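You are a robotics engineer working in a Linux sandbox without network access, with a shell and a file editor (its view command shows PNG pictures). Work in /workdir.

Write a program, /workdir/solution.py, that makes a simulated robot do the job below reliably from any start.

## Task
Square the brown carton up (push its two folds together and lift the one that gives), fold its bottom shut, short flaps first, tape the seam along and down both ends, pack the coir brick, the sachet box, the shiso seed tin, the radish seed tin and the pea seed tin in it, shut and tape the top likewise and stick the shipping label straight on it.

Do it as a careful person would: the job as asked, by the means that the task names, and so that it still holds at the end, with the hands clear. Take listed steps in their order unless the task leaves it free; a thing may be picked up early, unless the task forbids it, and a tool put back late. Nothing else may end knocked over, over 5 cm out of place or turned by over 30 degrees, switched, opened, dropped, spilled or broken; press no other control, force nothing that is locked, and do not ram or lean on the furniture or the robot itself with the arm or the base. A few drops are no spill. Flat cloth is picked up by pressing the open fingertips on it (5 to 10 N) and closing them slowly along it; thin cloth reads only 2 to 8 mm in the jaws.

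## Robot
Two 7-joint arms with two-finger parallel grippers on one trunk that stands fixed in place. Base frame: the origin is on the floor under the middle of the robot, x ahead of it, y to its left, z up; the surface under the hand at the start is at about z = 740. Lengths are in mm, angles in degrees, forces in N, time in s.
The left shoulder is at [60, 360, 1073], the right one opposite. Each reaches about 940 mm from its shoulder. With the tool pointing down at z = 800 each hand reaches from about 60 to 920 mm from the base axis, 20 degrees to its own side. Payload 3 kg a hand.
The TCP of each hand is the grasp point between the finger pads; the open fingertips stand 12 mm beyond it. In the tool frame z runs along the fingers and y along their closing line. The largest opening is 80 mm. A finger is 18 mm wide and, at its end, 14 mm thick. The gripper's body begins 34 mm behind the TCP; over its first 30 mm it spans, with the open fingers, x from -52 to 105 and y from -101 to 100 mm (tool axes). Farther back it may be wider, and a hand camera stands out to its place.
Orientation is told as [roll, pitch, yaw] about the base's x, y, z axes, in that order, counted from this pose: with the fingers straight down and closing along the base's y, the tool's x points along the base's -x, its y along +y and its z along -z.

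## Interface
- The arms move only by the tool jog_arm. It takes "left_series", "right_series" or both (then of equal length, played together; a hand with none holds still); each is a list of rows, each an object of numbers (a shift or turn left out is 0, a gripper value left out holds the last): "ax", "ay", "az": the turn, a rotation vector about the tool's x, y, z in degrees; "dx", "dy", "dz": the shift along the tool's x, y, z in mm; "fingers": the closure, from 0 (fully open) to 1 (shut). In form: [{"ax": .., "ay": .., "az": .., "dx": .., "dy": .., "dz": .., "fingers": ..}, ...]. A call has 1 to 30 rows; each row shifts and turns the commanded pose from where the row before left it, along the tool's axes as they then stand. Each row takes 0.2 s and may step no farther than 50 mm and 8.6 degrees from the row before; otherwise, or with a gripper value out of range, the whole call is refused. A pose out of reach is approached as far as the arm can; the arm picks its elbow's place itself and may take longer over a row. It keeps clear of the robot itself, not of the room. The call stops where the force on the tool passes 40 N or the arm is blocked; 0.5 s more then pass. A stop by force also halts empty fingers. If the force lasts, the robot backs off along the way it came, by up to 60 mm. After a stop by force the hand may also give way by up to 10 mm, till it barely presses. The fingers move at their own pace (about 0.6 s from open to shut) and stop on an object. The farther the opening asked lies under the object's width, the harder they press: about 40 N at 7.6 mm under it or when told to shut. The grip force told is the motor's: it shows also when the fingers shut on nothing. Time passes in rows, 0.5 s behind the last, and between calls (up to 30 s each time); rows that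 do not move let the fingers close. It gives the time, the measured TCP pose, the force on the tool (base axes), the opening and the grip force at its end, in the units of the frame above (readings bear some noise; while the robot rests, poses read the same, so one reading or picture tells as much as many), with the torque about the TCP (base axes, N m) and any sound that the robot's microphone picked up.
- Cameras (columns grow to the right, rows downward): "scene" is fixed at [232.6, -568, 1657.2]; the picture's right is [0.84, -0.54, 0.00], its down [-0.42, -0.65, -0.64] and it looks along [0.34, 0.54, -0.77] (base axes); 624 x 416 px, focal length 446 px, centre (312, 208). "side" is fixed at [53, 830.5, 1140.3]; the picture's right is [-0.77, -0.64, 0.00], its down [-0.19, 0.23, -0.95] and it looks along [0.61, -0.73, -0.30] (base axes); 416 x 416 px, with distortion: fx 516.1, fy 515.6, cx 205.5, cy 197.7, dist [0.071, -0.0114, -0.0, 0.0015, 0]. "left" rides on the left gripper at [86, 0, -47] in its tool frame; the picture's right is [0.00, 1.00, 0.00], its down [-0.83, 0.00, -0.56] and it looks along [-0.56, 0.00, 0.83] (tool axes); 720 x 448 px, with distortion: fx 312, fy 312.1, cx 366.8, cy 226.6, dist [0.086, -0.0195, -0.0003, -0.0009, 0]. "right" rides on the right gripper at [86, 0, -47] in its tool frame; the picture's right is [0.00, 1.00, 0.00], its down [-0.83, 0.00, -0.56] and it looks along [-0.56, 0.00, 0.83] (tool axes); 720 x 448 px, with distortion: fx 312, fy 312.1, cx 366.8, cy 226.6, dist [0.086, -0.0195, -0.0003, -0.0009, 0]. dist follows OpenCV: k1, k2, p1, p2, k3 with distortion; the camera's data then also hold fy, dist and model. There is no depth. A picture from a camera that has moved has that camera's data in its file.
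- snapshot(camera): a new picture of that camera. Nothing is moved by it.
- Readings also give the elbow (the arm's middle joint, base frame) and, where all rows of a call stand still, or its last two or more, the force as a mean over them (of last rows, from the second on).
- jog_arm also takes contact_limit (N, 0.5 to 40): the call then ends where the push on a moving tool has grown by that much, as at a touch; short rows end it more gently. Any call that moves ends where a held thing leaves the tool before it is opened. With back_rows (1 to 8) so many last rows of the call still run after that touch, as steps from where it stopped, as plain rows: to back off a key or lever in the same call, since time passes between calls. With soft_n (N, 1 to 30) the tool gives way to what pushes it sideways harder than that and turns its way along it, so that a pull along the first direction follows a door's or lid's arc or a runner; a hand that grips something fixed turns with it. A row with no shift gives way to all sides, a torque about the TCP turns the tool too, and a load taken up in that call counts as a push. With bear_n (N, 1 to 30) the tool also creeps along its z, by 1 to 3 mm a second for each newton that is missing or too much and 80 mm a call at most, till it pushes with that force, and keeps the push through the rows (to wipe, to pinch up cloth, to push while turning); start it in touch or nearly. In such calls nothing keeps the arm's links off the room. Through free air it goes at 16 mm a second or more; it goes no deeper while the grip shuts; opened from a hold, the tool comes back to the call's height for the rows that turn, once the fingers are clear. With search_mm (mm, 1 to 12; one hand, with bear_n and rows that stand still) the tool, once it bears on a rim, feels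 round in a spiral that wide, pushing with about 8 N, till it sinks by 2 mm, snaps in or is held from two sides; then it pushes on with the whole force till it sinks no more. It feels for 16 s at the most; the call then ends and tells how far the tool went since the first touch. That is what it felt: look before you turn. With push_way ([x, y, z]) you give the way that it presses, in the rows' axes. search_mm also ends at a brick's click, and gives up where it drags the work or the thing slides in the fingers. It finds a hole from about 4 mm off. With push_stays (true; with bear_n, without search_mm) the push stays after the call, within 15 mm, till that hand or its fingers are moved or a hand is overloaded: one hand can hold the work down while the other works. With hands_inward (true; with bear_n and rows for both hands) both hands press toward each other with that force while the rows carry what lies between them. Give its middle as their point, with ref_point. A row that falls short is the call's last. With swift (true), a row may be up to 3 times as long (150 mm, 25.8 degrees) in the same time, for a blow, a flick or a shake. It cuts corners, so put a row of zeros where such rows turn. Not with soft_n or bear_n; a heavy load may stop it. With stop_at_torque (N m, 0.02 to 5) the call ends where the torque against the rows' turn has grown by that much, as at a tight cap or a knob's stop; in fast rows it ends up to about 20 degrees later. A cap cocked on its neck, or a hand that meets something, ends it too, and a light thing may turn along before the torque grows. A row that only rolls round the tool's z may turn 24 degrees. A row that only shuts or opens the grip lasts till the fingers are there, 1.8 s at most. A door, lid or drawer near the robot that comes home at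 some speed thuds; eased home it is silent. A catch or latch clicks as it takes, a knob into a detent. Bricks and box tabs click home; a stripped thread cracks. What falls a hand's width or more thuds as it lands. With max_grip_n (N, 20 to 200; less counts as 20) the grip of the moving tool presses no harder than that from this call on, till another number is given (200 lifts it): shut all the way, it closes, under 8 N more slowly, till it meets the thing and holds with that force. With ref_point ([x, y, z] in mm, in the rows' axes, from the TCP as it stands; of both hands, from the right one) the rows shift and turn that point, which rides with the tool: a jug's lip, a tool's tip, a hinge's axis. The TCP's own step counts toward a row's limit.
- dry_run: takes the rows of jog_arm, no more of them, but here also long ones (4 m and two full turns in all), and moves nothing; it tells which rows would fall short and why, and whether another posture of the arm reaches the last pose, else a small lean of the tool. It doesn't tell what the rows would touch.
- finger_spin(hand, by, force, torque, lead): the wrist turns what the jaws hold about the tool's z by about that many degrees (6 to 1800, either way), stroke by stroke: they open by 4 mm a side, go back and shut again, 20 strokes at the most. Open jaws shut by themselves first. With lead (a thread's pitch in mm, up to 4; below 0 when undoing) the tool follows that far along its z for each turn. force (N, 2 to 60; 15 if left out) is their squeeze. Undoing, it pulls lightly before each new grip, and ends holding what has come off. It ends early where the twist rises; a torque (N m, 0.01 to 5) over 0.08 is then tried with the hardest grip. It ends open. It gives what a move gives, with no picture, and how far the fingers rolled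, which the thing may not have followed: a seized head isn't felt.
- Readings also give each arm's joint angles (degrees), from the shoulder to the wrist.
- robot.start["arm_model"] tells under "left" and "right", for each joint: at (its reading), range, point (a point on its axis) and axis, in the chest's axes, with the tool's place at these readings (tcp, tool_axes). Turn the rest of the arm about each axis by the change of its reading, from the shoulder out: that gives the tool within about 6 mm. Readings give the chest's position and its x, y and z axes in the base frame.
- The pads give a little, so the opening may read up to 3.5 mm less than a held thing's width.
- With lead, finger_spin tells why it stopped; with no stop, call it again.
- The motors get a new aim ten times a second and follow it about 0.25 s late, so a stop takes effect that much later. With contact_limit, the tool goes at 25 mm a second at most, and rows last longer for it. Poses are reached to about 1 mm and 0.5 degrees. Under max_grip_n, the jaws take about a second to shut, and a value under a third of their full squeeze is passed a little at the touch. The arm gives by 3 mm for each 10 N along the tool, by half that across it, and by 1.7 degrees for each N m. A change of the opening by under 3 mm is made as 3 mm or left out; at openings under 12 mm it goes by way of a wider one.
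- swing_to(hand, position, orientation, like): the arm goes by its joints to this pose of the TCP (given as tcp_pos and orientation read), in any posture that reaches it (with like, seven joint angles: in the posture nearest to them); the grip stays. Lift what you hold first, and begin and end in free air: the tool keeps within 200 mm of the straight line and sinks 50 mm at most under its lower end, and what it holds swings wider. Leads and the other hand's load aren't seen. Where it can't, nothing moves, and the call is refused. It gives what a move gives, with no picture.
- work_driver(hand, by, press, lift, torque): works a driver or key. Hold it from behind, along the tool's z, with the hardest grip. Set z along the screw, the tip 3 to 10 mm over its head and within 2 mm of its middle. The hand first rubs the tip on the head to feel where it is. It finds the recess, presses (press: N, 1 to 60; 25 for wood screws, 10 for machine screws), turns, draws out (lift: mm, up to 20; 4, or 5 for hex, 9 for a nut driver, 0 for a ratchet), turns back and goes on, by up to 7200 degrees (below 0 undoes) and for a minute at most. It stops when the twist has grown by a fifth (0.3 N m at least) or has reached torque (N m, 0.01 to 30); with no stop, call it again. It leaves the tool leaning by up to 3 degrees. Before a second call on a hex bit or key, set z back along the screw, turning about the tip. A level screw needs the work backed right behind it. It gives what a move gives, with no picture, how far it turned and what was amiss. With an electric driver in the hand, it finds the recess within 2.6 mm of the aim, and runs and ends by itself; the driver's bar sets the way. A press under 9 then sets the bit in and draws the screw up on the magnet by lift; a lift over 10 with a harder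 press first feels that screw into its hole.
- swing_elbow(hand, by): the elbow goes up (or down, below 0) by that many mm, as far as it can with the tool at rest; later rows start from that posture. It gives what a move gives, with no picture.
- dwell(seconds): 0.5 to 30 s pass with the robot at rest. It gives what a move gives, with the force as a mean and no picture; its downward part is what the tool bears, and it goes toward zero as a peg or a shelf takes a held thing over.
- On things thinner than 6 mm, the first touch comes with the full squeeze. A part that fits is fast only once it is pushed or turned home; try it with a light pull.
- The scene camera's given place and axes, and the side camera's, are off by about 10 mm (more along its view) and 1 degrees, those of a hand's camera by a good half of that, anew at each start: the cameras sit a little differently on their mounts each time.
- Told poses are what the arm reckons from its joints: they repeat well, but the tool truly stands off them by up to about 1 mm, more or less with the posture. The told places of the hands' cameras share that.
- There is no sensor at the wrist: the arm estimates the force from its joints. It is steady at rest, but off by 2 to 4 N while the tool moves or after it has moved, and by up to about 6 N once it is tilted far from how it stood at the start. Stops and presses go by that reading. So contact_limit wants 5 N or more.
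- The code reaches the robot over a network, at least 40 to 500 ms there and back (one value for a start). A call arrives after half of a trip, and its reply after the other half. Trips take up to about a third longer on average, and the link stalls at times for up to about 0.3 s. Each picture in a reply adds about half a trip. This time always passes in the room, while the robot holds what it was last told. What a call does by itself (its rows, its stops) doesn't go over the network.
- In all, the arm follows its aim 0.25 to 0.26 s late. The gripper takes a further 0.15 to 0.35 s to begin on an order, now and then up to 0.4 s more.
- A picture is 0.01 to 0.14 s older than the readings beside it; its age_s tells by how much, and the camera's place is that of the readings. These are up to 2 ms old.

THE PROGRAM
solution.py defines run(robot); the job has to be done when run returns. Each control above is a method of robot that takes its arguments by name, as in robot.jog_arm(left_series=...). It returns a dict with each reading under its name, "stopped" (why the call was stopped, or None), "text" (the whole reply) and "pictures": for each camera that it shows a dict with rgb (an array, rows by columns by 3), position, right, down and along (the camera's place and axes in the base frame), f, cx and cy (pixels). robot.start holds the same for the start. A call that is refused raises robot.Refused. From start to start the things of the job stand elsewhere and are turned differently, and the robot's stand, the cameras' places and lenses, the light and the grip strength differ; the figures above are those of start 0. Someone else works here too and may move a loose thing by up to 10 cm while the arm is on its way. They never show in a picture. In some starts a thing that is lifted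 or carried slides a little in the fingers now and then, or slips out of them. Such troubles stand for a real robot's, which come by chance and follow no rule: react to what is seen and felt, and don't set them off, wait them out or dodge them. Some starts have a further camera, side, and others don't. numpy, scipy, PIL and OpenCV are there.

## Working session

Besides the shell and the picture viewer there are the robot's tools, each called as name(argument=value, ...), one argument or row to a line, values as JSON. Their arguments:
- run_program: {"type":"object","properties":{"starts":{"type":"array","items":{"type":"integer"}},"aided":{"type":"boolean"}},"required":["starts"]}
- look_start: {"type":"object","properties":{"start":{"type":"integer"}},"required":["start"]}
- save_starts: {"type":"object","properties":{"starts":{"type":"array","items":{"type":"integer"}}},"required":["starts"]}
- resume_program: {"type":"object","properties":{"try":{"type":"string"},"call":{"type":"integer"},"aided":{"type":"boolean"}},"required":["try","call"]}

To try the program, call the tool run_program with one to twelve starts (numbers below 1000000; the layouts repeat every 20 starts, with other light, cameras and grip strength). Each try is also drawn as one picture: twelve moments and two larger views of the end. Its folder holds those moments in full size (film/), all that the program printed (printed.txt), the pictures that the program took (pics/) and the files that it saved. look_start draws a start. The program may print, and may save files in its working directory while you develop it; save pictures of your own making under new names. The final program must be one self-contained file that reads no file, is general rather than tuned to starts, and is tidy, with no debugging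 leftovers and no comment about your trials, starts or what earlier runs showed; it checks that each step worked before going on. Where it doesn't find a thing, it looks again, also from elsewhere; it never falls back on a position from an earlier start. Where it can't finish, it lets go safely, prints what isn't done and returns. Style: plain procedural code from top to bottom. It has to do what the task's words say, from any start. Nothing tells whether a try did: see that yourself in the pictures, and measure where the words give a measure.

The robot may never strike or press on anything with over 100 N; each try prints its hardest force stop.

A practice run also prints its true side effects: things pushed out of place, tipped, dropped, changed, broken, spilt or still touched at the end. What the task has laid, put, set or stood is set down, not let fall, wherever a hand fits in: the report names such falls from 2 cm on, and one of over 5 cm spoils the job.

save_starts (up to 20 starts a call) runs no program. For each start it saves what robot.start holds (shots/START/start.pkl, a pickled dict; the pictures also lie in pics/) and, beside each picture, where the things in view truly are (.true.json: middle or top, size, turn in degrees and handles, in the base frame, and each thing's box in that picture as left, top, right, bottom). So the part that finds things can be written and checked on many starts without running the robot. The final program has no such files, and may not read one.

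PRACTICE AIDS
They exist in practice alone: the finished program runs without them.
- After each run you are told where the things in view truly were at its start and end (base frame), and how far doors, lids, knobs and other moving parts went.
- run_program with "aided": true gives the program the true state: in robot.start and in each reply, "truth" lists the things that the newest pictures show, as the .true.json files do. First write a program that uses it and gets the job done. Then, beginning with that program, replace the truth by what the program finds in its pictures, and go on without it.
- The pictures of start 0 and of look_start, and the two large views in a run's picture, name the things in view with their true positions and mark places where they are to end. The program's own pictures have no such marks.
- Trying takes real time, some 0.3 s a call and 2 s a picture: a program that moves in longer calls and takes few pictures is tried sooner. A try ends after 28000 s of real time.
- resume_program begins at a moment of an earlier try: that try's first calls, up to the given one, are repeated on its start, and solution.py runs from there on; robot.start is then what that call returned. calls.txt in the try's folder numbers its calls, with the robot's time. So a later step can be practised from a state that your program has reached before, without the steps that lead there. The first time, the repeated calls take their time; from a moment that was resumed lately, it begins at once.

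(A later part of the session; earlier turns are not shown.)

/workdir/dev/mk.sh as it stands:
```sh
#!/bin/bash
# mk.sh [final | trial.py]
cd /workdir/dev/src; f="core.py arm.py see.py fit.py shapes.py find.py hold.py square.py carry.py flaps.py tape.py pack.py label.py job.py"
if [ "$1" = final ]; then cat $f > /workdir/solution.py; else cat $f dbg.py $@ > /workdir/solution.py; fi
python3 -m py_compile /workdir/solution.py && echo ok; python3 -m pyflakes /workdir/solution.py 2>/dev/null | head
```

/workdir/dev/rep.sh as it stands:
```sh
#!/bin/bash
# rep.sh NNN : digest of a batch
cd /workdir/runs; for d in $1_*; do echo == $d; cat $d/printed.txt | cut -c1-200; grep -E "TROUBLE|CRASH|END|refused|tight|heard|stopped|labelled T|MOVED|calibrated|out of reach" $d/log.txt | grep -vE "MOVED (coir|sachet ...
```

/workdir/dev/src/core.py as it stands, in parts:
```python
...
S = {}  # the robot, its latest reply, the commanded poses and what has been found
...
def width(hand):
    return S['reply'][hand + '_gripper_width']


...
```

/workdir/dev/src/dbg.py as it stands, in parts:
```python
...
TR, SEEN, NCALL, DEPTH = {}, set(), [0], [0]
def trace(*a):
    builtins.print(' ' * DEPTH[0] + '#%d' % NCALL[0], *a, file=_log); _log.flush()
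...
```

run_program(
  starts=[403,406,408,411,414,419],
  aided=true,
)

```text
start 403: the program ran to its end; ended at 1991 s after 978 calls; force stops 0; side effects: none; picture: runs/122_start403/film.png
truly, at the start (base frame, mm): brown carton middle [587.0, 50.0, 742.0], turned -88.0 degrees; coir brick middle [619.0, 257.0, 763.0], turned -178.0 degrees; brown carton inside top [542.0, 48.0, 818.0], turned -88.0 degrees; sachet box middle [622.0, 397.0, 761.0], turned 175.0 degrees; shiso seed tin middle [528.0, 420.0, 766.0], turned 171.0 degrees; radish seed tin middle [527.0, 328.0, 766.0], turned -179.0 degrees; pea seed tin middle [525.0, 236.0, 766.0], turned -169.0 degrees; shipping label middle [662.0, -518.0, 815.0], turned -82.0 degrees; brown carton back wall middle [593.0, -100.0, 751.0], turned to 178.0 degrees (shut 90.0, open 0.0); brown carton back bottom flap middle [504.0, -103.0, 751.0], turned to 0.0 degrees (shut 90.0, open 0.0); brown carton right bottom flap middle [509.0, -138.0, 744.0], turned to -0.0 degrees (shut 90.0, open 0.0); brown carton right wall middle [594.0, -135.0, 744.0], turned to 2.0 degrees (shut 90.0, open 0.0); brown carton back top flap middle [682.0, -96.0, 751.0], turned to 0.0 degrees (shut 90.0, open 0.0); picking board middle [575.0, 328.0, 743.0], turned 179.0 degrees; brown carton front bottom flap middle [498.0, 46.0, 742.0], turned to 0.0 degrees (shut 90.0, open 0.0); brown carton left bottom flap middle [501.0, 82.0, 748.0], turned to 0.0 degrees (shut 90.0, open 0.0)
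truly, at the end (base frame, mm): brown carton middle [521.0, 15.0, 792.0], turned 28.0 degrees; coir brick middle [570.0, -20.0, 763.0], turned 31.0 degrees; brown carton inside top [558.0, -53.0, 748.0], turned 28.0 degrees; sachet box middle [516.0, -40.0, 762.0], turned 31.0 degrees; shiso seed tin middle [563.0, -105.0, 766.0], turned 15.0 degrees; radish seed tin middle [537.0, -15.0, 798.0], turned 76.0 degrees; pea seed tin middle [563.0, -62.0, 803.0], turned 89.0 degrees; shipping label middle [579.0, -79.0, 845.0], turned -61.0 degrees; brown carton front top flap middle [539.0, -19.0, 843.0], turned to 90.2 degrees (shut 90.0, open 0.0); brown carton back top flap middle [582.0, -84.0, 843.0], turned to 90.2 degrees (shut 90.0, open 0.0); brown carton left top flap middle [495.0, -85.0, 839.0], turned to 89.9 degrees (shut 90.0, open 0.0); brown carton right top flap middle [626.0, -17.0, 839.0], turned to 89.9 degrees (shut 90.0, open 0.0); brown carton back wall middle [600.0, -117.0, 792.0], turned to 92.5 degrees (shut 90.0, open 0.0); red tape gun middle [644.0, -324.0, 769.0], turned 9.0 degrees; brown carton left wall middle [462.0, -105.0, 792.0], turned to 87.5 degrees (shut 90.0, open 0.0); brown carton right wall middle [659.0, 2.0, 792.0], turned to 87.5 degrees (shut 90.0, open 0.0)
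truly, parts that move: brown carton back wall turns from 90 (shut) to 0 (open) degrees: 178 at the start, 45 to 178 on the way, 92.5 at the end; brown carton back bottom flap turns from 90 (shut) to 0 (open) degrees: 0 at the start, -90.1 to 90.3 on the way, 90 at the end; brown carton right bottom flap turns from 90 (shut) to 0 (open) degrees: -0 at the start, -0 to 150.2 on the way, 89.7 at the end; brown carton right wall turns from 90 (shut) to 0 (open) degrees: 2 at the start, 2 to 135 on the way, 87.5 at the end; brown carton back top flap turns from 90 (shut) to 0 (open) degrees: 0 at the start, -112.7 to 90.3 on the way, 90.2 at the end; brown carton front bottom flap turns from 90 (shut) to 0 (open) degrees: 0 at the start, -88.6 to 90.3 on the way, 90 at the end; brown carton left bottom flap turns from 90 (shut) to 0 (open) degrees: 0 at the start, 0 to 149.9 on the way, 89.7 at the end; brown carton right top flap turns from 90 (shut) to 0 (open) degrees: -0 at the start, -125.7 to 150.3 on the way, 89.9 at the end
The carton is packed, taped and labelled.

start 406: the program ran to its end; ended at 670 s after 428 calls; force stops 0; side effects: none; picture: runs/122_start406/film.png
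truly, at the start (base frame, mm): brown carton middle [610.0, 135.0, 742.0], turned -86.0 degrees; coir brick middle [587.0, 495.0, 763.0], turned 10.0 degrees; brown carton inside top [566.0, 132.0, 818.0], turned -86.0 degrees; sachet box middle [604.0, 356.0, 761.0], turned 3.0 degrees; shiso seed tin middle [700.0, 346.0, 766.0], turned -1.0 degrees; radish seed tin middle [689.0, 437.0, 766.0], turned 9.0 degrees; pea seed tin middle [678.0, 528.0, 766.0], turned 19.0 degrees; shipping label middle [649.0, -406.0, 815.0], turned -95.0 degrees; brown carton back bottom flap middle [531.0, -20.0, 751.0], turned to 0.0 degrees (shut 90.0, open 0.0); brown carton right bottom flap middle [537.0, -55.0, 744.0], turned to -0.0 degrees (shut 90.0, open 0.0); brown carton back wall middle [620.0, -14.0, 751.0], turned to 178.0 degrees (shut 90.0, open 0.0); brown carton front bottom flap middle [522.0, 130.0, 742.0], turned to 0.0 degrees (shut 90.0, open 0.0); red tape gun middle [630.0, -235.0, 769.0], turned 8.0 degrees; brown carton back top flap middle [708.0, -9.0, 751.0], turned to 0.0 degrees (shut 90.0, open 0.0); brown carton left bottom flap middle [523.0, 165.0, 748.0], turned to 0.0 degrees (shut 90.0, open 0.0); picking board middle [641.0, 431.0, 743.0], turned 7.0 degrees
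truly, at the end (base frame, mm): brown carton middle [490.0, -4.0, 866.0], turned -50.0 degrees; coir brick middle [587.0, 495.0, 763.0], turned 10.0 degrees; brown carton inside top [549.0, 45.0, 911.0], turned -50.0 degrees; sachet box middle [604.0, 356.0, 761.0], turned 3.0 degrees; shiso seed tin middle [700.0, 346.0, 766.0], turned -1.0 degrees; radish seed tin middle [689.0, 437.0, 766.0], turned 9.0 degrees; pea seed tin middle [678.0, 528.0, 766.0], turned 19.0 degrees; shipping label middle [649.0, -406.0, 815.0], turned -95.0 degrees; brown carton right wall middle [621.0, -41.0, 866.0], turned to 89.6 degrees (shut 90.0, open 0.0); brown carton right bottom flap middle [596.0, -11.0, 913.0], turned to 90.0 degrees (shut 90.0, open 0.0); brown carton left bottom flap middle [501.0, 101.0, 913.0], turned to 90.0 degrees (shut 90.0, open 0.0); brown carton front bottom flap middle [519.0, 20.0, 917.0], turned to 90.3 degrees (shut 90.0, open 0.0); brown carton right top flap middle [621.0, -40.0, 782.0], turned to 0.4 degrees (shut 90.0, open 0.0); brown carton left wall middle [477.0, 131.0, 866.0], turned to 89.6 degrees (shut 90.0, open 0.0); brown carton back bottom flap middle [579.0, 70.0, 917.0], turned to 90.3 degrees (shut 90.0, open 0.0); red tape gun middle [747.0, -311.0, 768.0], turned 149.0 degrees
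truly, parts that move: brown carton back bottom flap turns from 90 (shut) to 0 (open) degrees: 0 at the start, -88.6 to 90.3 on the way, 90.3 at the end; brown carton right bottom flap turns from 90 (shut) to 0 (open) degrees: -0 at the start, -0 to 149.1 on the way, 90 at the end; brown carton back wall turns from 90 (shut) to 0 (open) degrees: 178 at the start, 45 to 178 on the way, 90.4 at the end; brown carton front bottom flap turns from 90 (shut) to 0 (open) degrees: 0 at the start, -88.4 to 90.3 on the way, 90.3 at the end; brown carton back top flap turns from 90 (shut) to 0 (open) degrees: 0 at the start, -0.2 to 1.2 on the way, 0.6 at the end; brown carton left bottom flap turns from 90 (shut) to 0 (open) degrees: 0 at the start, 0 to 146.2 on the way, 90 at the end; brown carton left wall turns from 90 (shut) to 0 (open) degrees: 2 at the start, 2 to 135 on the way, 89.6 at the end; brown carton left top flap turns from 90 (shut) to 0 (open) degrees: 0 at the start, 0 to 0 on the way, 0 at the end
Stopped, because the gun has fallen out of sight. Not done: taping its bottom, turning it over, packing the goods, folding its top, taping its top, sticking the label on.

start 408: the program ran to its end; ended at 1781 s after 1073 calls; force stops 0; side effects: none; picture: runs/122_start408/film.png
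truly, at the start (base frame, mm): brown carton middle [560.0, 5.0, 742.0], turned -90.0 degrees; coir brick middle [627.0, 355.0, 763.0], turned -87.0 degrees; brown carton inside top [515.0, 5.0, 818.0], turned -90.0 degrees; sachet box middle [487.0, 356.0, 761.0], turned -94.0 degrees; shiso seed tin middle [464.0, 262.0, 766.0], turned -98.0 degrees; radish seed tin middle [556.0, 261.0, 766.0], turned -88.0 degrees; pea seed tin middle [648.0, 260.0, 766.0], turned -78.0 degrees; shipping label middle [622.0, -500.0, 815.0], turned -90.0 degrees; picking board middle [557.0, 309.0, 743.0], turned -90.0 degrees; brown carton back bottom flap middle [471.0, -145.0, 751.0], turned to 0.0 degrees (shut 90.0, open 0.0); brown carton front bottom flap middle [471.0, 5.0, 742.0], turned to 0.0 degrees (shut 90.0, open 0.0); brown carton left bottom flap middle [475.0, 40.0, 748.0], turned to 0.0 degrees (shut 90.0, open 0.0); brown carton right bottom flap middle [475.0, -180.0, 744.0], turned to -0.0 degrees (shut 90.0, open 0.0); brown carton back wall middle [560.0, -145.0, 751.0], turned to 178.0 degrees (shut 90.0, open 0.0); brown carton left wall middle [560.0, 40.0, 748.0], turned to 2.0 degrees (shut 90.0, open 0.0); brown carton back top flap middle [649.0, -145.0, 751.0], turned to 0.0 degrees (shut 90.0, open 0.0)
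truly, at the end (base frame, mm): brown carton middle [513.0, 5.0, 792.0], turned 28.0 degrees; coir brick middle [560.0, -30.0, 763.0], turned -152.0 degrees; brown carton inside top [548.0, -63.0, 748.0], turned 28.0 degrees; sachet box middle [507.0, -49.0, 761.0], turned -151.0 degrees; shiso seed tin middle [553.0, -115.0, 766.0], turned 96.0 degrees; radish seed tin middle [528.0, -25.0, 798.0], turned 164.0 degrees; pea seed tin middle [554.0, -73.0, 803.0], turned 179.0 degrees; shipping label middle [569.0, -93.0, 845.0], turned -62.0 degrees; brown carton front top flap middle [531.0, -29.0, 843.0], turned to 90.2 degrees (shut 90.0, open 0.0); brown carton back top flap middle [569.0, -96.0, 843.0], turned to 90.2 degrees (shut 90.0, open 0.0); brown carton left top flap middle [484.0, -96.0, 839.0], turned to 89.9 degrees (shut 90.0, open 0.0); brown carton right top flap middle [615.0, -28.0, 839.0], turned to 89.9 degrees (shut 90.0, open 0.0); red tape gun middle [594.0, -341.0, 769.0], turned -1.0 degrees; brown carton back wall middle [587.0, -130.0, 792.0], turned to 91.2 degrees (shut 90.0, open 0.0); brown carton left wall middle [451.0, -114.0, 792.0], turned to 88.8 degrees (shut 90.0, open 0.0); brown carton right wall middle [649.0, -10.0, 792.0], turned to 88.8 degrees (shut 90.0, open 0.0)
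truly, parts that move: brown carton back bottom flap turns from 90 (shut) to 0 (open) degrees: 0 at the start, -88.3 to 90.3 on the way, 90 at the end; brown carton front bottom flap turns from 90 (shut) to 0 (open) degrees: 0 at the start, -89.2 to 90.3 on the way, 90 at the end; brown carton left bottom flap turns from 90 (shut) to 0 (open) degrees: 0 at the start, 0 to 147.3 on the way, 89.7 at the end; brown carton right bottom flap turns from 90 (shut) to 0 (open) degrees: -0 at the start, -0 to 149.5 on the way, 89.7 at the end; brown carton back wall turns from 90 (shut) to 0 (open) degrees: 178 at the start, 45 to 178 on the way, 91.2 at the end; brown carton left wall turns from 90 (shut) to 0 (open) degrees: 2 at the start, 2 to 135 on the way, 88.8 at the end; brown carton back top flap turns from 90 (shut) to 0 (open) degrees: 0 at the start, -116.6 to 90.3 on the way, 90.2 at the end; brown carton right wall turns from 90 (shut) to 0 (open) degrees: 2 at the start, 2 to 135 on the way, 88.8 at the end
The carton is packed, taped and labelled.

start 411: the program ran to its end; ended at 700 s after 405 calls; force stops 0; side effects: none; picture: runs/122_start411/film.png
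truly, at the start (base frame, mm): brown carton middle [582.0, 53.0, 742.0], turned -95.0 degrees; coir brick middle [579.0, 254.0, 763.0], turned 98.0 degrees; brown carton inside top [538.0, 56.0, 818.0], turned -95.0 degrees; sachet box middle [719.0, 265.0, 761.0], turned 91.0 degrees; shiso seed tin middle [733.0, 361.0, 766.0], turned 87.0 degrees; radish seed tin middle [642.0, 353.0, 766.0], turned 97.0 degrees; pea seed tin middle [550.0, 346.0, 766.0], turned 107.0 degrees; shipping label middle [660.0, -506.0, 815.0], turned -94.0 degrees; picking board middle [645.0, 305.0, 743.0], turned 95.0 degrees; brown carton back bottom flap middle [481.0, -89.0, 751.0], turned to 0.0 degrees (shut 90.0, open 0.0); brown carton right bottom flap middle [482.0, -125.0, 744.0], turned to -0.0 degrees (shut 90.0, open 0.0); brown carton front bottom flap middle [494.0, 60.0, 742.0], turned to 0.0 degrees (shut 90.0, open 0.0); brown carton left wall middle [585.0, 88.0, 748.0], turned to 2.0 degrees (shut 90.0, open 0.0); brown carton left bottom flap middle [501.0, 95.0, 748.0], turned to 0.0 degrees (shut 90.0, open 0.0); brown carton back wall middle [570.0, -97.0, 751.0], turned to 178.0 degrees (shut 90.0, open 0.0); brown carton right wall middle [567.0, -132.0, 744.0], turned to 2.0 degrees (shut 90.0, open 0.0)
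truly, at the end (base frame, mm): brown carton middle [493.0, -103.0, 866.0], turned -51.0 degrees; coir brick middle [579.0, 254.0, 763.0], turned 98.0 degrees; brown carton inside top [553.0, -54.0, 911.0], turned -51.0 degrees; sachet box middle [719.0, 265.0, 761.0], turned 91.0 degrees; shiso seed tin middle [733.0, 361.0, 766.0], turned 87.0 degrees; radish seed tin middle [642.0, 353.0, 766.0], turned 97.0 degrees; pea seed tin middle [550.0, 346.0, 766.0], turned 107.0 degrees; shipping label middle [660.0, -506.0, 815.0], turned -94.0 degrees; brown carton right wall middle [625.0, -142.0, 866.0], turned to 88.5 degrees (shut 90.0, open 0.0); brown carton right bottom flap middle [601.0, -112.0, 913.0], turned to 90.0 degrees (shut 90.0, open 0.0); brown carton left bottom flap middle [506.0, 1.0, 913.0], turned to 90.0 degrees (shut 90.0, open 0.0); red tape gun middle [756.0, -384.0, 767.0], turned 121.0 degrees; brown carton left wall middle [483.0, 31.0, 866.0], turned to 88.5 degrees (shut 90.0, open 0.0); brown carton back bottom flap middle [585.0, -33.0, 917.0], turned to 90.3 degrees (shut 90.0, open 0.0); brown carton right top flap middle [625.0, -142.0, 782.0], turned to 0.5 degrees (shut 90.0, open 0.0); brown carton front bottom flap middle [523.0, -79.0, 917.0], turned to 90.3 degrees (shut 90.0, open 0.0)
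truly, parts that move: brown carton back bottom flap turns from 90 (shut) to 0 (open) degrees: 0 at the start, -88.9 to 90.3 on the way, 90.3 at the end; brown carton right bottom flap turns from 90 (shut) to 0 (open) degrees: -0 at the start, -0 to 150.4 on the way, 90 at the end; brown carton front bottom flap turns from 90 (shut) to 0 (open) degrees: 0 at the start, -87.6 to 90.3 on the way, 90.3 at the end; brown carton left wall turns from 90 (shut) to 0 (open) degrees: 2 at the start, 2 to 135 on the way, 88.5 at the end; brown carton left bottom flap turns from 90 (shut) to 0 (open) degrees: 0 at the start, 0 to 149.4 on the way, 90 at the end; brown carton back wall turns from 90 (shut) to 0 (open) degrees: 178 at the start, 45 to 178 on the way, 91.5 at the end; brown carton right wall turns from 90 (shut) to 0 (open) degrees: 2 at the start, 2 to 135 on the way, 88.5 at the end; brown carton back top flap turns from 90 (shut) to 0 (open) degrees: 0 at the start, -0.2 to 1.6 on the way, 0.6 at the end
Stopped, because the gun has fallen out of sight. Not done: taping its bottom, turning it over, packing the goods, folding its top, taping its top, sticking the label on.

start 414: the program ran to its end; ended at 1882 s after 960 calls; force stops 0; side effects: none; picture: runs/122_start414/film.png
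truly, at the start (base frame, mm): brown carton middle [580.0, 84.0, 742.0], turned -65.0 degrees; coir brick middle [551.0, 439.0, 763.0], turned 32.0 degrees; brown carton inside top [539.0, 65.0, 818.0], turned -65.0 degrees; sachet box middle [619.0, 317.0, 761.0], turned 25.0 degrees; shiso seed tin middle [712.0, 344.0, 766.0], turned 21.0 degrees; radish seed tin middle [667.0, 425.0, 766.0], turned 31.0 degrees; pea seed tin middle [622.0, 505.0, 766.0], turned 41.0 degrees; shipping label middle [672.0, -456.0, 815.0], turned -99.0 degrees; brown carton back bottom flap middle [561.0, -90.0, 751.0], turned to 0.0 degrees (shut 90.0, open 0.0); brown carton right bottom flap middle [580.0, -120.0, 744.0], turned to -0.0 degrees (shut 90.0, open 0.0); brown carton back wall middle [642.0, -53.0, 751.0], turned to 178.0 degrees (shut 90.0, open 0.0); red tape gun middle [598.0, -289.0, 769.0], turned 10.0 degrees; brown carton back top flap middle [723.0, -16.0, 751.0], turned to 0.0 degrees (shut 90.0, open 0.0); brown carton front bottom flap middle [499.0, 47.0, 742.0], turned to 0.0 degrees (shut 90.0, open 0.0); brown carton left bottom flap middle [488.0, 80.0, 748.0], turned to 0.0 degrees (shut 90.0, open 0.0); picking board middle [625.0, 401.0, 743.0], turned 29.0 degrees
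truly, at the end (base frame, mm): brown carton middle [538.0, 51.0, 792.0], turned 29.0 degrees; coir brick middle [589.0, 18.0, 763.0], turned 30.0 degrees; brown carton inside top [576.0, -16.0, 748.0], turned 29.0 degrees; sachet box middle [536.0, -1.0, 761.0], turned 30.0 degrees; shiso seed tin middle [583.0, -67.0, 766.0], turned -139.0 degrees; radish seed tin middle [556.0, 24.0, 798.0], turned -69.0 degrees; pea seed tin middle [582.0, -24.0, 803.0], turned -61.0 degrees; shipping label middle [596.0, -44.0, 845.0], turned -61.0 degrees; brown carton front top flap middle [557.0, 17.0, 843.0], turned to 90.2 degrees (shut 90.0, open 0.0); brown carton back top flap middle [597.0, -48.0, 843.0], turned to 90.1 degrees (shut 90.0, open 0.0); brown carton left top flap middle [512.0, -51.0, 839.0], turned to 89.9 degrees (shut 90.0, open 0.0); red tape gun middle [596.0, -291.0, 769.0], turned 10.0 degrees; brown carton right top flap middle [642.0, 20.0, 839.0], turned to 89.9 degrees (shut 90.0, open 0.0); brown carton back wall middle [616.0, -82.0, 792.0], turned to 91.2 degrees (shut 90.0, open 0.0); brown carton left wall middle [480.0, -70.0, 792.0], turned to 88.8 degrees (shut 90.0, open 0.0); brown carton right wall middle [675.0, 39.0, 792.0], turned to 88.8 degrees (shut 90.0, open 0.0)
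truly, parts that move: brown carton back bottom flap turns from 90 (shut) to 0 (open) degrees: 0 at the start, -89.2 to 90.3 on the way, 90 at the end; brown carton right bottom flap turns from 90 (shut) to 0 (open) degrees: -0 at the start, -0 to 150.5 on the way, 89.7 at the end; brown carton back wall turns from 90 (shut) to 0 (open) degrees: 178 at the start, 45 to 178 on the way, 91.2 at the end; brown carton back top flap turns from 90 (shut) to 0 (open) degrees: 0 at the start, -115.7 to 90.3 on the way, 90.1 at the end; brown carton front bottom flap turns from 90 (shut) to 0 (open) degrees: 0 at the start, -89 to 90.3 on the way, 90 at the end; brown carton left bottom flap turns from 90 (shut) to 0 (open) degrees: 0 at the start, 0 to 148.4 on the way, 89.7 at the end; brown carton left wall turns from 90 (shut) to 0 (open) degrees: 2 at the start, 2 to 135 on the way, 88.8 at the end; brown carton left top flap turns from 90 (shut) to 0 (open) degrees: 0 at the start, -124.9 to 149.1 on the way, 89.9 at the end
The carton is packed, taped and labelled.

start 419: the program ran to its end; ended at 1911 s after 969 calls; force stops 0; side effects: none; picture: runs/122_start419/film.png
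truly, at the start (base frame, mm): brown carton middle [481.0, 60.0, 742.0], turned -89.0 degrees; coir brick middle [494.0, 397.0, 763.0], turned 44.0 degrees; brown carton inside top [437.0, 60.0, 818.0], turned -89.0 degrees; sachet box middle [585.0, 291.0, 761.0], turned 37.0 degrees; shiso seed tin middle [671.0, 336.0, 766.0], turned 33.0 degrees; radish seed tin middle [611.0, 405.0, 766.0], turned 43.0 degrees; pea seed tin middle [550.0, 475.0, 766.0], turned 53.0 degrees; shipping label middle [572.0, -450.0, 815.0], turned -90.0 degrees; brown carton back top flap middle [571.0, -89.0, 751.0], turned to 0.0 degrees (shut 90.0, open 0.0); carton leaflet middle [844.0, -236.0, 873.0], turned -90.0 degrees; brown carton back wall middle [483.0, -89.0, 751.0], turned to 178.0 degrees (shut 90.0, open 0.0); red tape gun middle [528.0, -284.0, 769.0], turned 14.0 degrees; brown carton right wall middle [483.0, -125.0, 744.0], turned to 2.0 degrees (shut 90.0, open 0.0); brown carton front top flap middle [570.0, 61.0, 742.0], turned to 0.0 degrees (shut 90.0, open 0.0); brown carton left top flap middle [566.0, 96.0, 748.0], turned to 0.0 degrees (shut 90.0, open 0.0); picking board middle [574.0, 374.0, 743.0], turned 41.0 degrees
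truly, at the end (base frame, mm): brown carton middle [511.0, 58.0, 792.0], turned 29.0 degrees; coir brick middle [560.0, 26.0, 763.0], turned 30.0 degrees; brown carton inside top [548.0, -9.0, 748.0], turned 29.0 degrees; sachet box middle [509.0, 6.0, 761.0], turned 30.0 degrees; shiso seed tin middle [555.0, -61.0, 766.0], turned -127.0 degrees; radish seed tin middle [529.0, 27.0, 798.0], turned -56.0 degrees; pea seed tin middle [556.0, -19.0, 803.0], turned -45.0 degrees; shipping label middle [568.0, -38.0, 845.0], turned -61.0 degrees; brown carton front top flap middle [530.0, 25.0, 843.0], turned to 90.2 degrees (shut 90.0, open 0.0); brown carton back top flap middle [570.0, -41.0, 843.0], turned to 90.2 degrees (shut 90.0, open 0.0); red tape gun middle [523.0, -282.0, 769.0], turned 11.0 degrees; brown carton left top flap middle [485.0, -43.0, 839.0], turned to 89.9 degrees (shut 90.0, open 0.0); brown carton right top flap middle [615.0, 27.0, 839.0], turned to 89.9 degrees (shut 90.0, open 0.0); brown carton back wall middle [588.0, -74.0, 792.0], turned to 91.4 degrees (shut 90.0, open 0.0); brown carton left wall middle [452.0, -62.0, 792.0], turned to 88.6 degrees (shut 90.0, open 0.0); brown carton right wall middle [648.0, 46.0, 792.0], turned to 88.6 degrees (shut 90.0, open 0.0)
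truly, parts that move: brown carton back top flap turns from 90 (shut) to 0 (open) degrees: 0 at the start, -116.2 to 90.3 on the way, 90.2 at the end; brown carton back wall turns from 90 (shut) to 0 (open) degrees: 178 at the start, 45 to 178 on the way, 91.4 at the end; brown carton right wall turns from 90 (shut) to 0 (open) degrees: 2 at the start, 2 to 135 on the way, 88.6 at the end; brown carton front top flap turns from 90 (shut) to 0 (open) degrees: 0 at the start, -119.6 to 90.3 on the way, 90.2 at the end; brown carton left top flap turns from 90 (shut) to 0 (open) degrees: 0 at the start, -125 to 152.7 on the way, 89.9 at the end; brown carton right bottom flap turns from 90 (shut) to 0 (open) degrees: -0 at the start, -0 to 151.8 on the way, 89.7 at the end; brown carton left wall turns from 90 (shut) to 0 (open) degrees: 2 at the start, 2 to 135 on the way, 88.6 at the end; brown carton left bottom flap turns from 90 (shut) to 0 (open) degrees: 0 at the start, 0 to 147.1 on the way, 89.7 at the end
The carton is packed, taped and labelled.
```

```bash
cd /workdir/dev; ./rep.sh 122 10; for s in 406 411; do echo; awk '/tape_half/{f=1} f' /workdir/runs/122_start$s/log.txt | cut -c1-260 | head -32; done
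```

```text
== 122_start403
The carton is packed, taped and labelled.
 #34 calibrated [ 1.2  4.6 -1.1 -0.3 -0.3 -0.1] 0.62
 #34 calibrated [ 0.8  7.6 -0.6 -0.1 -0.  -0.3] 0.41
#978 labelled True q 0.88 {'centre': [579.0, -79.0, 845.0], 'yaw': -61.0, 'tilt': 0}
#978 END t=1989 cpu 78
== 122_start406
Stopped, because the gun has fallen out of sight. Not done: taping its bottom, turning it over, packing the goods, folding its top, taping its top, sticking the label on.
 #32 calibrated [ 1.9 -0.2 -3.2  0.2  0.1  0. ] 0.57
 #32 calibrated [ 0.1 -1.8  0.   0.1  0.8  0.2] 0.45
 #354 ['heard: snap, thud', 'stopped in row 7 (right hand): the held thing left the tool; the commanded pose is now the measured one']
 #354 TROUBLE stopped in row 7 (right hand): the held thing left the tool; the commanded pose is now the measured one [('tape_half', 1292), ('roll_tape', 1259), ('go', 189), ('move', 182)] L [521.5  79.  924.6] [-2.8  1.9  2.7] R [ 720.5 -161.8 1060.1] [-0.6  
  #377 TROUBLE the gun has fallen out of sight [('look_for_gun', 1227)] L [ 529.4  276.  1075. ] [-0.8  1.7 -1.2] R [ 645.5 -161.8  968.7] [ 0.6  1.8 -2.1]
  #393 TROUBLE the gun has fallen out of sight [('look_for_gun', 1227)] L [ 529.3  275.7 1074.5] [-0.6  0.7 -1.4] R [ 645.5 -161.8  968.7] [ 0.   1.8 -4.5]
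  #409 TROUBLE the gun has fallen out of sight [('look_for_gun', 1227)] L [ 529.3  275.4 1074.6] [-1.1 -1.1 -1. ] R [ 645.5 -161.8  968.7] [ 1.  -0.6 -2.8]
  #425 TROUBLE the gun has fallen out of sight [('look_for_gun', 1227)] L [ 529.1  275.3 1074.6] [-0.8  0.8 -0.8] R [ 645.5 -161.8  968.7] [ 1.1  1.3 -3.1]
#428 END t=670 cpu 59
== 122_start408
The carton is packed, taped and labelled.
 #32 calibrated [-6.1  1.  14.6  0.3  0.8 -0.1] 0.62
 #32 calibrated [-0.2 -3.3  0.3  0.1 -0.4  0.1] 0.50
 #217 ['stopped in row 3 (right hand): the held thing left the tool; the commanded pose is now the measured one']
 #217 TROUBLE stopped in row 3 (right hand): the held thing left the tool; the commanded pose is now the measured one [('tape_half', 1291), ('follow', 830), ('go', 189), ('move', 182)] L [525.5 -30.9 924.6] [-0.9  1.1  6.1] R [ 548.5 -353.6  872.3] [ 0.6 -1.  
 #393 ['heard: thud', 'stopped in row 22 (right hand): the held thing left the tool; the commanded pose is now the measured one']
 #393 TROUBLE stopped in row 22 (right hand): the held thing left the tool; the commanded pose is now the measured one [('tape_half', 1293), ('put_back', 842), ('go', 189), ('move', 182)] L [522.5 -29.1 924.6] [-1.7  1.4  6.1] R [ 537.8 -374.9  815.9] [ 2.2 -1
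#1073 labelled True q 0.89 {'centre': [569.0, -93.0, 845.0], 'yaw': -62.0, 'tilt': 0}
#1073 END t=1780 cpu 95
== 122_start411
Stopped, because the gun has fallen out of sight. Not done: taping its bottom, turning it over, packing the goods, folding its top, taping its top, sticking the label on.
 #32 calibrated [-2.5 -6.  -0.7  0.5  0.4 -0.1] 0.54
 #32 calibrated [ 1.1  3.1  2.1 -0.4  0.6  0.4] 0.44
 #327 ['heard: rip, snap, thud', 'stopped in row 5 (right hand): the held thing left the tool; the commanded pose is now the measured one']
 #327 TROUBLE stopped in row 5 (right hand): the held thing left the tool; the commanded pose is now the measured one [('tape_half', 1293), ('put_back', 842), ('go', 189), ('move', 182)] L [526.5 -21.5 924.6] [ 0.9 -0.9  2.1] R [ 751.  -298.1 1040.6] [ 2.7  0.
 #354 TROUBLE the gun has fallen out of sight [('look_for_gun', 1227)] L [ 534.1  175.3 1075. ] [ 0.5 -0.4 -0.4] R [ 645.5 -298.1  968.7] [-0.4 -0.6 -1.9]
 #370 TROUBLE the gun has fallen out of sight [('look_for_gun', 1227)] L [ 534.6  175.4 1074.3] [ 0.6 -0.9  0.4] R [ 645.5 -298.1  968.7] [-1.2 -0.7 -1.1]
 #386 TROUBLE the gun has fallen out of sight [('look_for_gun', 1227)] L [ 534.5  175.6 1074.4] [-0.4 -1.  -0.9] R [ 645.5 -298.1  968.7] [ 0.3  0.7 -0.7]
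 #402 TROUBLE the gun has fallen out of sight [('look_for_gun', 1227)] L [ 534.5  175.6 1074.6] [ 0.9 -0.8 -0.5] R [ 645.5 -298.1  968.7] [ 0.7 -0.5 -2.3]
#405 END t=700 cpu 52
== 122_start414
The carton is packed, taped and labelled.
 #36 calibrated [ 1.4  1.7 -0.4 -0.1  0.3  0. ] 0.50
 #36 calibrated [ 7.1  6.5 -2.5 -0.2 -0.1  0. ] 0.42
#960 labelled True q 1.05 {'centre': [596.0, -44.0, 845.0], 'yaw': -61.0, 'tilt': 0}
#960 END t=1881 cpu 78
== 122_start419
The carton is packed, taped and labelled.
 #34 calibrated [ 3.   0.5  0.4 -0.7  0.5 -0.3] 0.46
 #34 calibrated [-1.1  4.5 -3.6 -0.2  0.1 -0.3] 0.53
#969 labelled True q 1.05 {'centre': [568.0, -38.0, 845.0], 'yaw': -61.0, 'tilt': 0}
#969 END t=1910 cpu 75
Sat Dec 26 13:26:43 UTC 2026

#176 tape_half t=283
 #176 drag_gun t=283
  #181 found tape gun q 1.03 [ 630.  -234.5    7.3] err [-0.   0.5 -0.7]
  #184 close look red q 0.58 [ 0.7 -0.2  0.2]
  #190 found tape gun q 1.03 [ 624.2 -227.6    3. ] err [-0.8  0.4  0. ]
 #197 carton bottom up [548.7  46.7 -50.   -0.2  45.3  46.1  87.9  88.2] true [607.0, 95.0, 866.0] 130.0/90 baB=46 frB=45 leB=87 riB=87
 #210 found tape gun q 1.01 [ 624.7 -227.5    3.1] err [-0.3  0.5  0.1]
 #213 close look red q 0.57 [ 1.8 -0.5 -0.2]
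 #231 felt -4.5 [ 4.1 -2.4 -6.2] FL [-2.5  3.3 20.4]
 #243 felt -3.0 [1.1 2.4 4.9] FL [-1.8  2.  20.1]
#259 carton bottom up [547.4  46.3 -49.7  -0.4  90.   89.1  87.9  88.2] true [606.0, 95.0, 866.0] 130.0/90 baB=90 frB=90 leB=90 riB=90
#259 taped share 0.25
#259 swivel 40 t=418
#279 carton bottom up [539.6  39.1  38.8   0.2  89.9  90.   87.9  88. ] true [492.0, 98.0, 866.0] -142.0/90 baB=90 frB=90 leB=90 riB=90
#279 swivel 130 t=450
#297 carton bottom up [529.8  30.5 -50.6  -0.6  90.   90.   87.9  88. ] true [470.0, -18.0, 866.0] -51.0/90 baB=90 frB=90 leB=90 riB=90
#297 taped share 0.19
#297 taped share 0.41
#297 tape_half t=480
 #297 swivel -50 t=480
 #317 carton bottom up [549.4  46.  -49.8  -0.4  90.   90.   83.5  88. ] true [490.0, -4.0, 866.0] -50.0/90 baB=90 frB=90 leB=90 riB=90
 #330 found tape gun q 1.01 [ 625.8 -227.7    2.7] err [-0.2  0.3 -0.3]
 #333 close look red q 0.61 [ 2.3 -0.6 -0.1]
 #351 felt -4.5 [ 5.8 -3.5 -3.5] FL [-3.4  4.  18.3]
 #354 ['heard: snap, thud', 'stopped in row 7 (right hand): the held thing left the tool; the commanded pose is now the measured one']
 #354 TROUBLE stopped in row 7 (right hand): the held thing left the tool; the commanded pose is now the measured one [('tape_half', 1292), ('roll_tape', 1259), ('go', 189), ('move', 182)] L [521.5  79.  924.6] [-2.8  1.9  2.7] R [ 720.5 -161.8 1060.1] [-0.6  
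#355 let_go t=567
#365 carton bottom up [549.6  46.3 -49.8  -0.5  90.   90.   83.4  88. ] true [490.0, -4.0, 866.0] -50.0/90 baB=90 frB=90 leB=90 riB=90
#365 taped share 0.41
#365 tape_half t=579
 #365 look_for_gun t=579
  #377 TROUBLE the gun has fallen out of sight [('look_for_gun', 1227)] L [ 529.4  276.  1075. ] [-0.8  1.7 -1.2] R [ 645.5 -161.8  968.7] [ 0.6  1.8 -2.1]

#177 tape_half t=304
 #191 found tape gun q 1.01 [ 606.  -322.4   12.8] err [-1.   0.6 -0.2]
 #194 close look red q 0.62 [2.4 0.1 0.3]
 #211 felt -3.0 [ 5.5 -4.4 -5.2] FL [-1.1  2.3 15.6]
 #224 felt -4.5 [ 2.3 -0.9  5.6] FL [-0.1  1.4 15. ]
#240 carton bottom up [561.4 -46.1 -48.7   1.   90.   90.   88.   87.8] true [620.0, 2.0, 866.0] 131.0/90 baB=90 frB=90 leB=90 riB=90
#240 taped share 0.19
#240 swivel 40 t=426
#258 carton bottom up [557.9 -51.2  39.    1.4  90.   90.   88.   87.1] true [512.0, 9.0, 866.0] -142.0/90 baB=90 frB=90 leB=90 riB=90
#258 swivel 130 t=457
#278 carton bottom up [554.1 -54.7 -50.3   0.9  89.9  90.   87.9  87.1] true [493.0, -103.0, 866.0] -51.0/90 baB=90 frB=90 leB=90 riB=90
#278 taped share 0.19
#278 taped share 0.41
#278 tape_half t=490
 #293 found tape gun q 1.02 [ 605.1 -324.    13.2] err [-0.9 -0.   0.2]
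 #296 close look red q 0.62 [2.2 0.4 0.2]
 #312 felt -1.5 [ 5.2 -3.1 -3.9] FL [-1.3  2.4 18.2]
 #324 felt -3.0 [ 1.8 -0.3  2.9] FL [-0.4  1.6 17.5]
 #327 ['heard: rip, snap, thud', 'stopped in row 5 (right hand): the held thing left the tool; the commanded pose is now the measured one']
 #327 TROUBLE stopped in row 5 (right hand): the held thing left the tool; the commanded pose is now the measured one [('tape_half', 1293), ('put_back', 842), ('go', 189), ('move', 182)] L [526.5 -21.5 924.6] [ 0.9 -0.9  2.1] R [ 751.  -298.1 1040.6] [ 2.7  0.
#328 let_go t=582
#340 carton bottom up [554.2 -54.9 -50.2   0.8  89.1  88.1  87.9  87.1] true [493.0, -103.0, 866.0] -51.0/90 baB=90 frB=90 leB=90 riB=90
#340 look_for_gun t=600
 #354 TROUBLE the gun has fallen out of sight [('look_for_gun', 1227)] L [ 534.1  175.3 1075. ] [ 0.5 -0.4 -0.4] R [ 645.5 -298.1  968.7] [-0.4 -0.6 -1.9]
#355 let_go t=619
#357 look_for_gun t=626
 #370 TROUBLE the gun has fallen out of sight [('look_for_gun', 1227)] L [ 534.6  175.4 1074.3] [ 0.6 -0.9  0.4] R [ 645.5 -298.1  968.7] [-1.2 -0.7 -1.1]
#371 let_go t=644
#373 look_for_gun t=652
 #386 TROUBLE the gun has fallen out of sight [('look_for_gun', 1227)] L [ 534.5  175.6 1074.4] [-0.4 -1.  -0.9] R [ 645.5 -298.1  968.7] [ 0.3  0.7 -0.7]
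#387 let_go t=668
#389 look_for_gun t=676
```

```bash
cd /workdir/runs; grep -E "TROUBLE.*left the tool" */log.txt | sed -E 's/the held thing left the tool; the commanded pose is now the measured one//' | cut -c1-250 | awk -F: '{split($1,a,"_"); k=a[2] $2; if(!(k in s)){s[k]=1; print}}' | head -50; sed -n 1255,1262p ../solution.py; ls 122_start406 | head -30; sed -n 350,356p 122_start406/calls.txt | cut -c1-300
```

```text
095_start30/log.txt:TROUBLE stopped in row 13 (left hand): 
108_start30/log.txt: #142 TROUBLE stopped in row 4 (left hand):  [('pack', 1362), ('once', 1642), ('follow', 789), ('go', 181)] L [666.4 400.2 937.9] [-0.2  3.   1.1] R [ 579.5 -111.2 1075. ] [ 0.8  2.2 -0.2]
110_start207/log.txt: #246 TROUBLE stopped in row 4 (right hand):  [('tape_half', 1245), ('follow', 798), ('go', 181), ('move', 174)] L [460.2  71.  924.6] [-1.   1.3  8.2] R [ 453.5 -254.7  872. ] [ 0.2  0.7 -1.7]
112_start217/log.txt: #582 TROUBLE stopped in row 5 (left hand):  [('pack', 1388), ('follow', 798), ('go', 181), ('move', 174)] L [422.7 347.4 931.4] [0.6 1.  0. ] R [ 528.7 -242.3 1075. ] [ 0.8 -2.7 -0.1]
113_start212/log.txt: #654 TROUBLE stopped in row 10 (left hand):  [('pack', 1413), ('follow', 824), ('go', 189), ('move', 182)] L [600.7 108.4 950.9] [-0.1  2.6  0.5] R [ 521.1 -333.2 1075. ] [-0.3  2.4 -0.3]
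114_start212/log.txt: #838 TROUBLE stopped in row 9 (left hand):  [('pack', 1413), ('there_and_back', 1685), ('follow', 824), ('go', 189)] L [606.9 106.  950.4] [-1.2  1.   0. ] R [ 519.5 -333.5 1074.2] [-0.7  0.1 -0.9]
118_start212/log.txt: #638 TROUBLE stopped in row 4 (left hand):  [('pack', 1470), ('there_and_back', 1746), ('go', 189), ('move', 182)] L [647.9 325.2 933.5] [-1.7  0.5  0.6] R [ 520.  -333.9 1074.3] [-2.8  1.1 -0.2]
118_start212/log.txt: #1130 TROUBLE stopped in row 6 (left hand):  [('pack', 1470), ('there_and_back', 1746), ('go', 189), ('move', 182)] L [661.6 201.  939.6] [-0.4  1.7  0. ] R [ 520.1 -333.8 1074.4] [0.6 0.4 0.1]
118_start212/log.txt: #1282 TROUBLE stopped in row 4 (left hand):  [('pack', 1470), ('there_and_back', 1746), ('go', 189), ('move', 182)] L [697.2 260.2 932.3] [-1.3 -0.3  0.5] R [ 519.7 -334.2 1074.4] [ 0.9  0.6 -1.1]
122_start406/log.txt: #354 TROUBLE stopped in row 7 (right hand):  [('tape_half', 1292), ('roll_tape', 1259), ('go', 189), ('move', 182)] L [521.5  79.  924.6] [-2.8  1.9  2.7] R [ 720.5 -161.8 1060.1] [-0.6  2.8 -0.4]
122_start408/log.txt: #217 TROUBLE stopped in row 3 (right hand):  [('tape_half', 1291), ('follow', 830), ('go', 189), ('move', 182)] L [525.5 -30.9 924.6] [-0.9  1.1  6.1] R [ 548.5 -353.6  872.3] [ 0.6 -1.  -0.6]
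122_start408/log.txt: #393 TROUBLE stopped in row 22 (right hand):  [('tape_half', 1293), ('put_back', 842), ('go', 189), ('move', 182)] L [522.5 -29.1 924.6] [-1.7  1.4  6.1] R [ 537.8 -374.9  815.9] [ 2.2 -1.2 -1.9]
122_start411/log.txt: #327 TROUBLE stopped in row 5 (right hand):  [('tape_half', 1293), ('put_back', 842), ('go', 189), ('move', 182)] L [526.5 -21.5 924.6] [ 0.9 -0.9  2.1] R [ 751.  -298.1 1040.6] [ 2.7  0.5 -0.6]
    go('right', gun_at(box, 140, top - 30, 48), mm=10)
    x = wall + feel_for(lambda gap: gun_at(box, wall + gap, top - 30, 48), box[1] @ V(-1, 0, 0))
    go('right', gun_at(box, x, top - 56, 48), mm=5)
    go('right', gun_at(box, x, top - 2, 48), mm=5)
    go('right', gun_at(box, x + 13, top + 5, 48), gun_at(box, wall, top + 28, 34), gun_at(box, 105, top + 28, 20), mm=10, deg=4)
    z = top + 12 + feel_for(lambda gap: gun_at(box, 105, top + 12 + gap, 20), V(0, 0, -1))
    go('right', gun_at(box, 110, z, 20), gun_at(box, -10, z, 20), mm=6)
    go('right', gun_at(box, -5, top + 40, 20), gun_at(box, 100, top + 60, 30), mm=15, deg=4)
calls.txt
film
film.png
log.txt
p0006l_survey.pkl
p0007r_survey.pkl
p0012l_look_round.pkl
p0013r_look_round.pkl
p0015l_look_round.pkl
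p0016r_look_round.pkl
p0018l_look_round.pkl
p0019r_look_round.pkl
p0021l_look_round.pkl
p0022r_look_round.pkl
p0024l_look_round.pkl
p0025r_look_round.pkl
p0031l_find_carton.pkl
p0032r_find_carton.pkl
p0038l_find_carton.pkl
p0039r_find_carton.pkl
p0043l_make_sure_of_carton.pkl
p0044r_make_sure_of_carton.pkl
p0054l_find_carton.pkl
p0055r_find_carton.pkl
p0059l_make_sure_of_carton.pkl
p0060r_make_sure_of_carton.pkl
p0077l_find_carton.pkl
p0078r_find_carton.pkl
p0085l_make_sure_of_carton.pkl
p0086r_make_sure_of_carton.pkl
350 558.7 s jog_arm
351 559.9 s jog_arm
352 561.6 s jog_arm
353 564.4 s jog_arm
354 566.6 s jog_arm
355 566.7 s snapshot
356 567.5 s jog_arm
```

View /workdir/runs/122_start406/film.png

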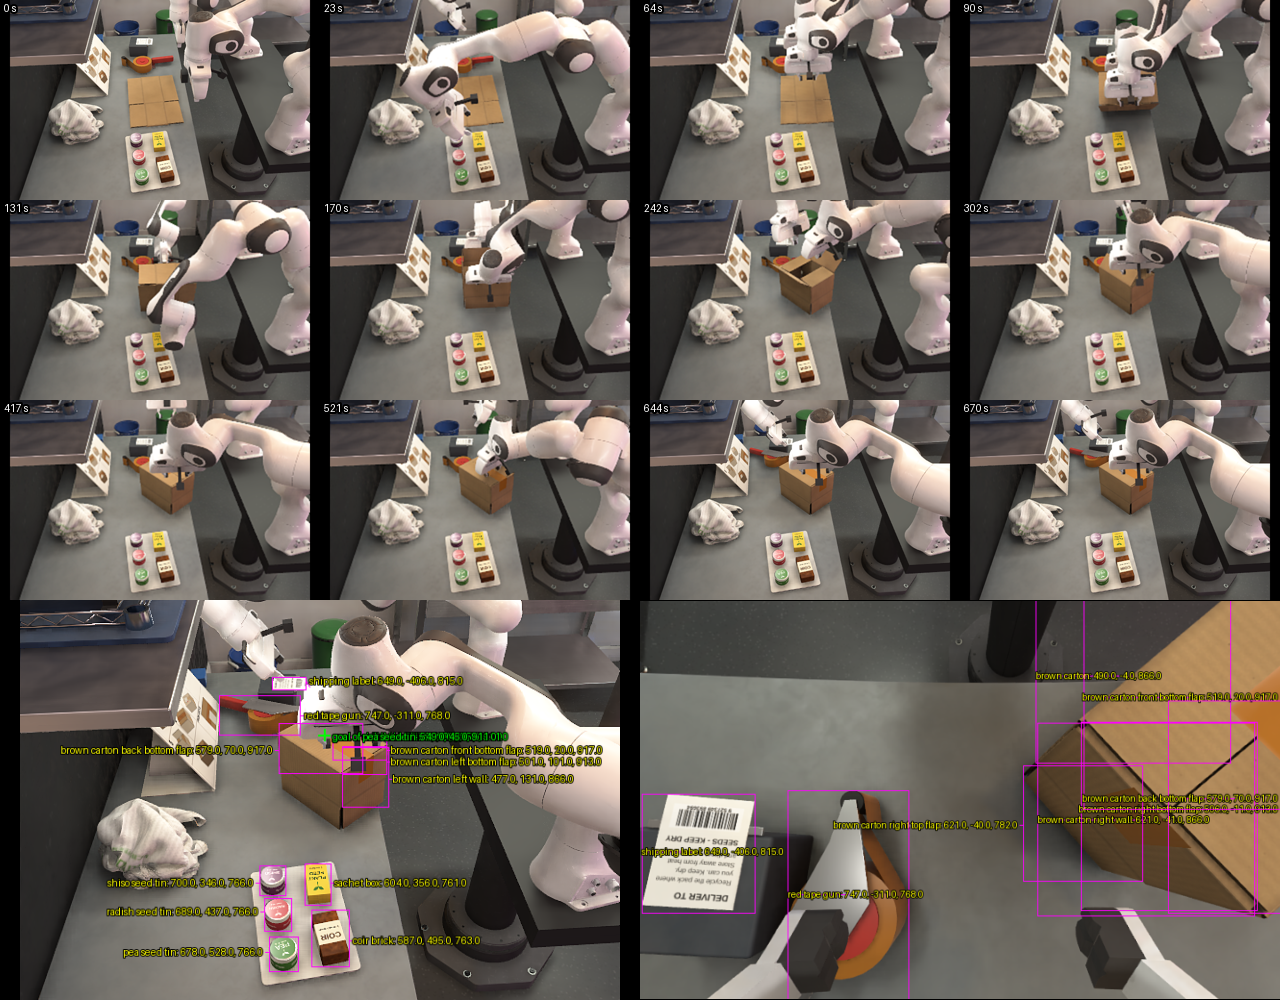

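```bash
cd /workdir/dev; cat > src/t1.py <<'E'
def trial():
    trace('widths', width('right'), S['reply']['right_grasp_force'], S['right'][0], S['reply']['text'][-300:])
    for cam in ('scene', 'right'):
        S['robot'].snapshot(camera=cam)
    trace({k: v for k, v in TR.items() if 'gun' in k})
E
./mk.sh t1.py; sed -n 322,330p /workdir/runs/122_start411/calls.txt
```

```text
ok
322 569.1 s jog_arm
323 570.2 s jog_arm
324 571.5 s jog_arm
325 576.6 s jog_arm
326 579.7 s jog_arm
327 581.7 s jog_arm
328 581.9 s snapshot
329 582.8 s jog_arm
330 584.1 s jog_arm
```

resume_program(
  try="122_start411",
  call=328,
  aided=true,
)

```text
start 411: the program ran to its end; ended at 583 s after 2 calls; force stops 0; side effects: kit carton back bottom is still touched; kit carton front bottom is still touched; picture: runs/123_start411/film.png
truly, at the start (base frame, mm): brown carton middle [582.0, 53.0, 742.0], turned -95.0 degrees; coir brick middle [579.0, 254.0, 763.0], turned 98.0 degrees; brown carton inside top [538.0, 56.0, 818.0], turned -95.0 degrees; sachet box middle [719.0, 265.0, 761.0], turned 91.0 degrees; shiso seed tin middle [733.0, 361.0, 766.0], turned 87.0 degrees; radish seed tin middle [642.0, 353.0, 766.0], turned 97.0 degrees; pea seed tin middle [550.0, 346.0, 766.0], turned 107.0 degrees; shipping label middle [660.0, -506.0, 815.0], turned -94.0 degrees; picking board middle [645.0, 305.0, 743.0], turned 95.0 degrees; brown carton back bottom flap middle [481.0, -89.0, 751.0], turned to 0.0 degrees (shut 90.0, open 0.0); brown carton right bottom flap middle [482.0, -125.0, 744.0], turned to -0.0 degrees (shut 90.0, open 0.0); brown carton front bottom flap middle [494.0, 60.0, 742.0], turned to 0.0 degrees (shut 90.0, open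 0.0); brown carton left wall middle [585.0, 88.0, 748.0], turned to 2.0 degrees (shut 90.0, open 0.0); brown carton left bottom flap middle [501.0, 95.0, 748.0], turned to 0.0 degrees (shut 90.0, open 0.0); brown carton back wall middle [570.0, -97.0, 751.0], turned to 178.0 degrees (shut 90.0, open 0.0); brown carton right wall middle [567.0, -132.0, 744.0], turned to 2.0 degrees (shut 90.0, open 0.0)
truly, at the end (base frame, mm): brown carton middle [493.0, -103.0, 866.0], turned -51.0 degrees; coir brick middle [579.0, 254.0, 763.0], turned 98.0 degrees; brown carton inside top [553.0, -54.0, 911.0], turned -51.0 degrees; sachet box middle [719.0, 265.0, 761.0], turned 91.0 degrees; shiso seed tin middle [733.0, 361.0, 766.0], turned 87.0 degrees; radish seed tin middle [642.0, 353.0, 766.0], turned 97.0 degrees; pea seed tin middle [550.0, 346.0, 766.0], turned 107.0 degrees; shipping label middle [660.0, -506.0, 815.0], turned -94.0 degrees; brown carton left bottom flap middle [506.0, 1.0, 913.0], turned to 90.0 degrees (shut 90.0, open 0.0); brown carton front bottom flap middle [523.0, -79.0, 917.0], turned to 90.3 degrees (shut 90.0, open 0.0); brown carton back bottom flap middle [585.0, -33.0, 917.0], turned to 90.3 degrees (shut 90.0, open 0.0); brown carton left wall middle [483.0, 31.0, 866.0], turned to 88.5 degrees (shut 90.0, open 0.0); brown carton back wall middle [614.0, -8.0, 866.0], turned to 91.5 degrees (shut 90.0, open 0.0); brown carton right bottom flap middle [601.0, -112.0, 913.0], turned to 90.0 degrees (shut 90.0, open 0.0); brown carton left top flap middle [483.0, 31.0, 782.0], turned to 0.0 degrees (shut 90.0, open 0.0); brown carton right wall middle [625.0, -142.0, 866.0], turned to 88.5 degrees (shut 90.0, open 0.0)
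truly, parts that move: brown carton back bottom flap turns from 90 (shut) to 0 (open) degrees: 0 at the start, -88.9 to 90.3 on the way, 90.3 at the end; brown carton right bottom flap turns from 90 (shut) to 0 (open) degrees: -0 at the start, -0 to 150.4 on the way, 90 at the end; brown carton front bottom flap turns from 90 (shut) to 0 (open) degrees: 0 at the start, -87.6 to 90.3 on the way, 90.3 at the end; brown carton left wall turns from 90 (shut) to 0 (open) degrees: 2 at the start, 2 to 135 on the way, 88.5 at the end; brown carton left bottom flap turns from 90 (shut) to 0 (open) degrees: 0 at the start, 0 to 149.4 on the way, 90 at the end; brown carton back wall turns from 90 (shut) to 0 (open) degrees: 178 at the start, 45 to 178 on the way, 91.5 at the end; brown carton right wall turns from 90 (shut) to 0 (open) degrees: 2 at the start, 2 to 135 on the way, 88.5 at the end; brown carton back top flap turns from 90 (shut) to 0 (open) degrees: 0 at the start, -0.2 to 1.6 on the way, 0.6 at the end
```

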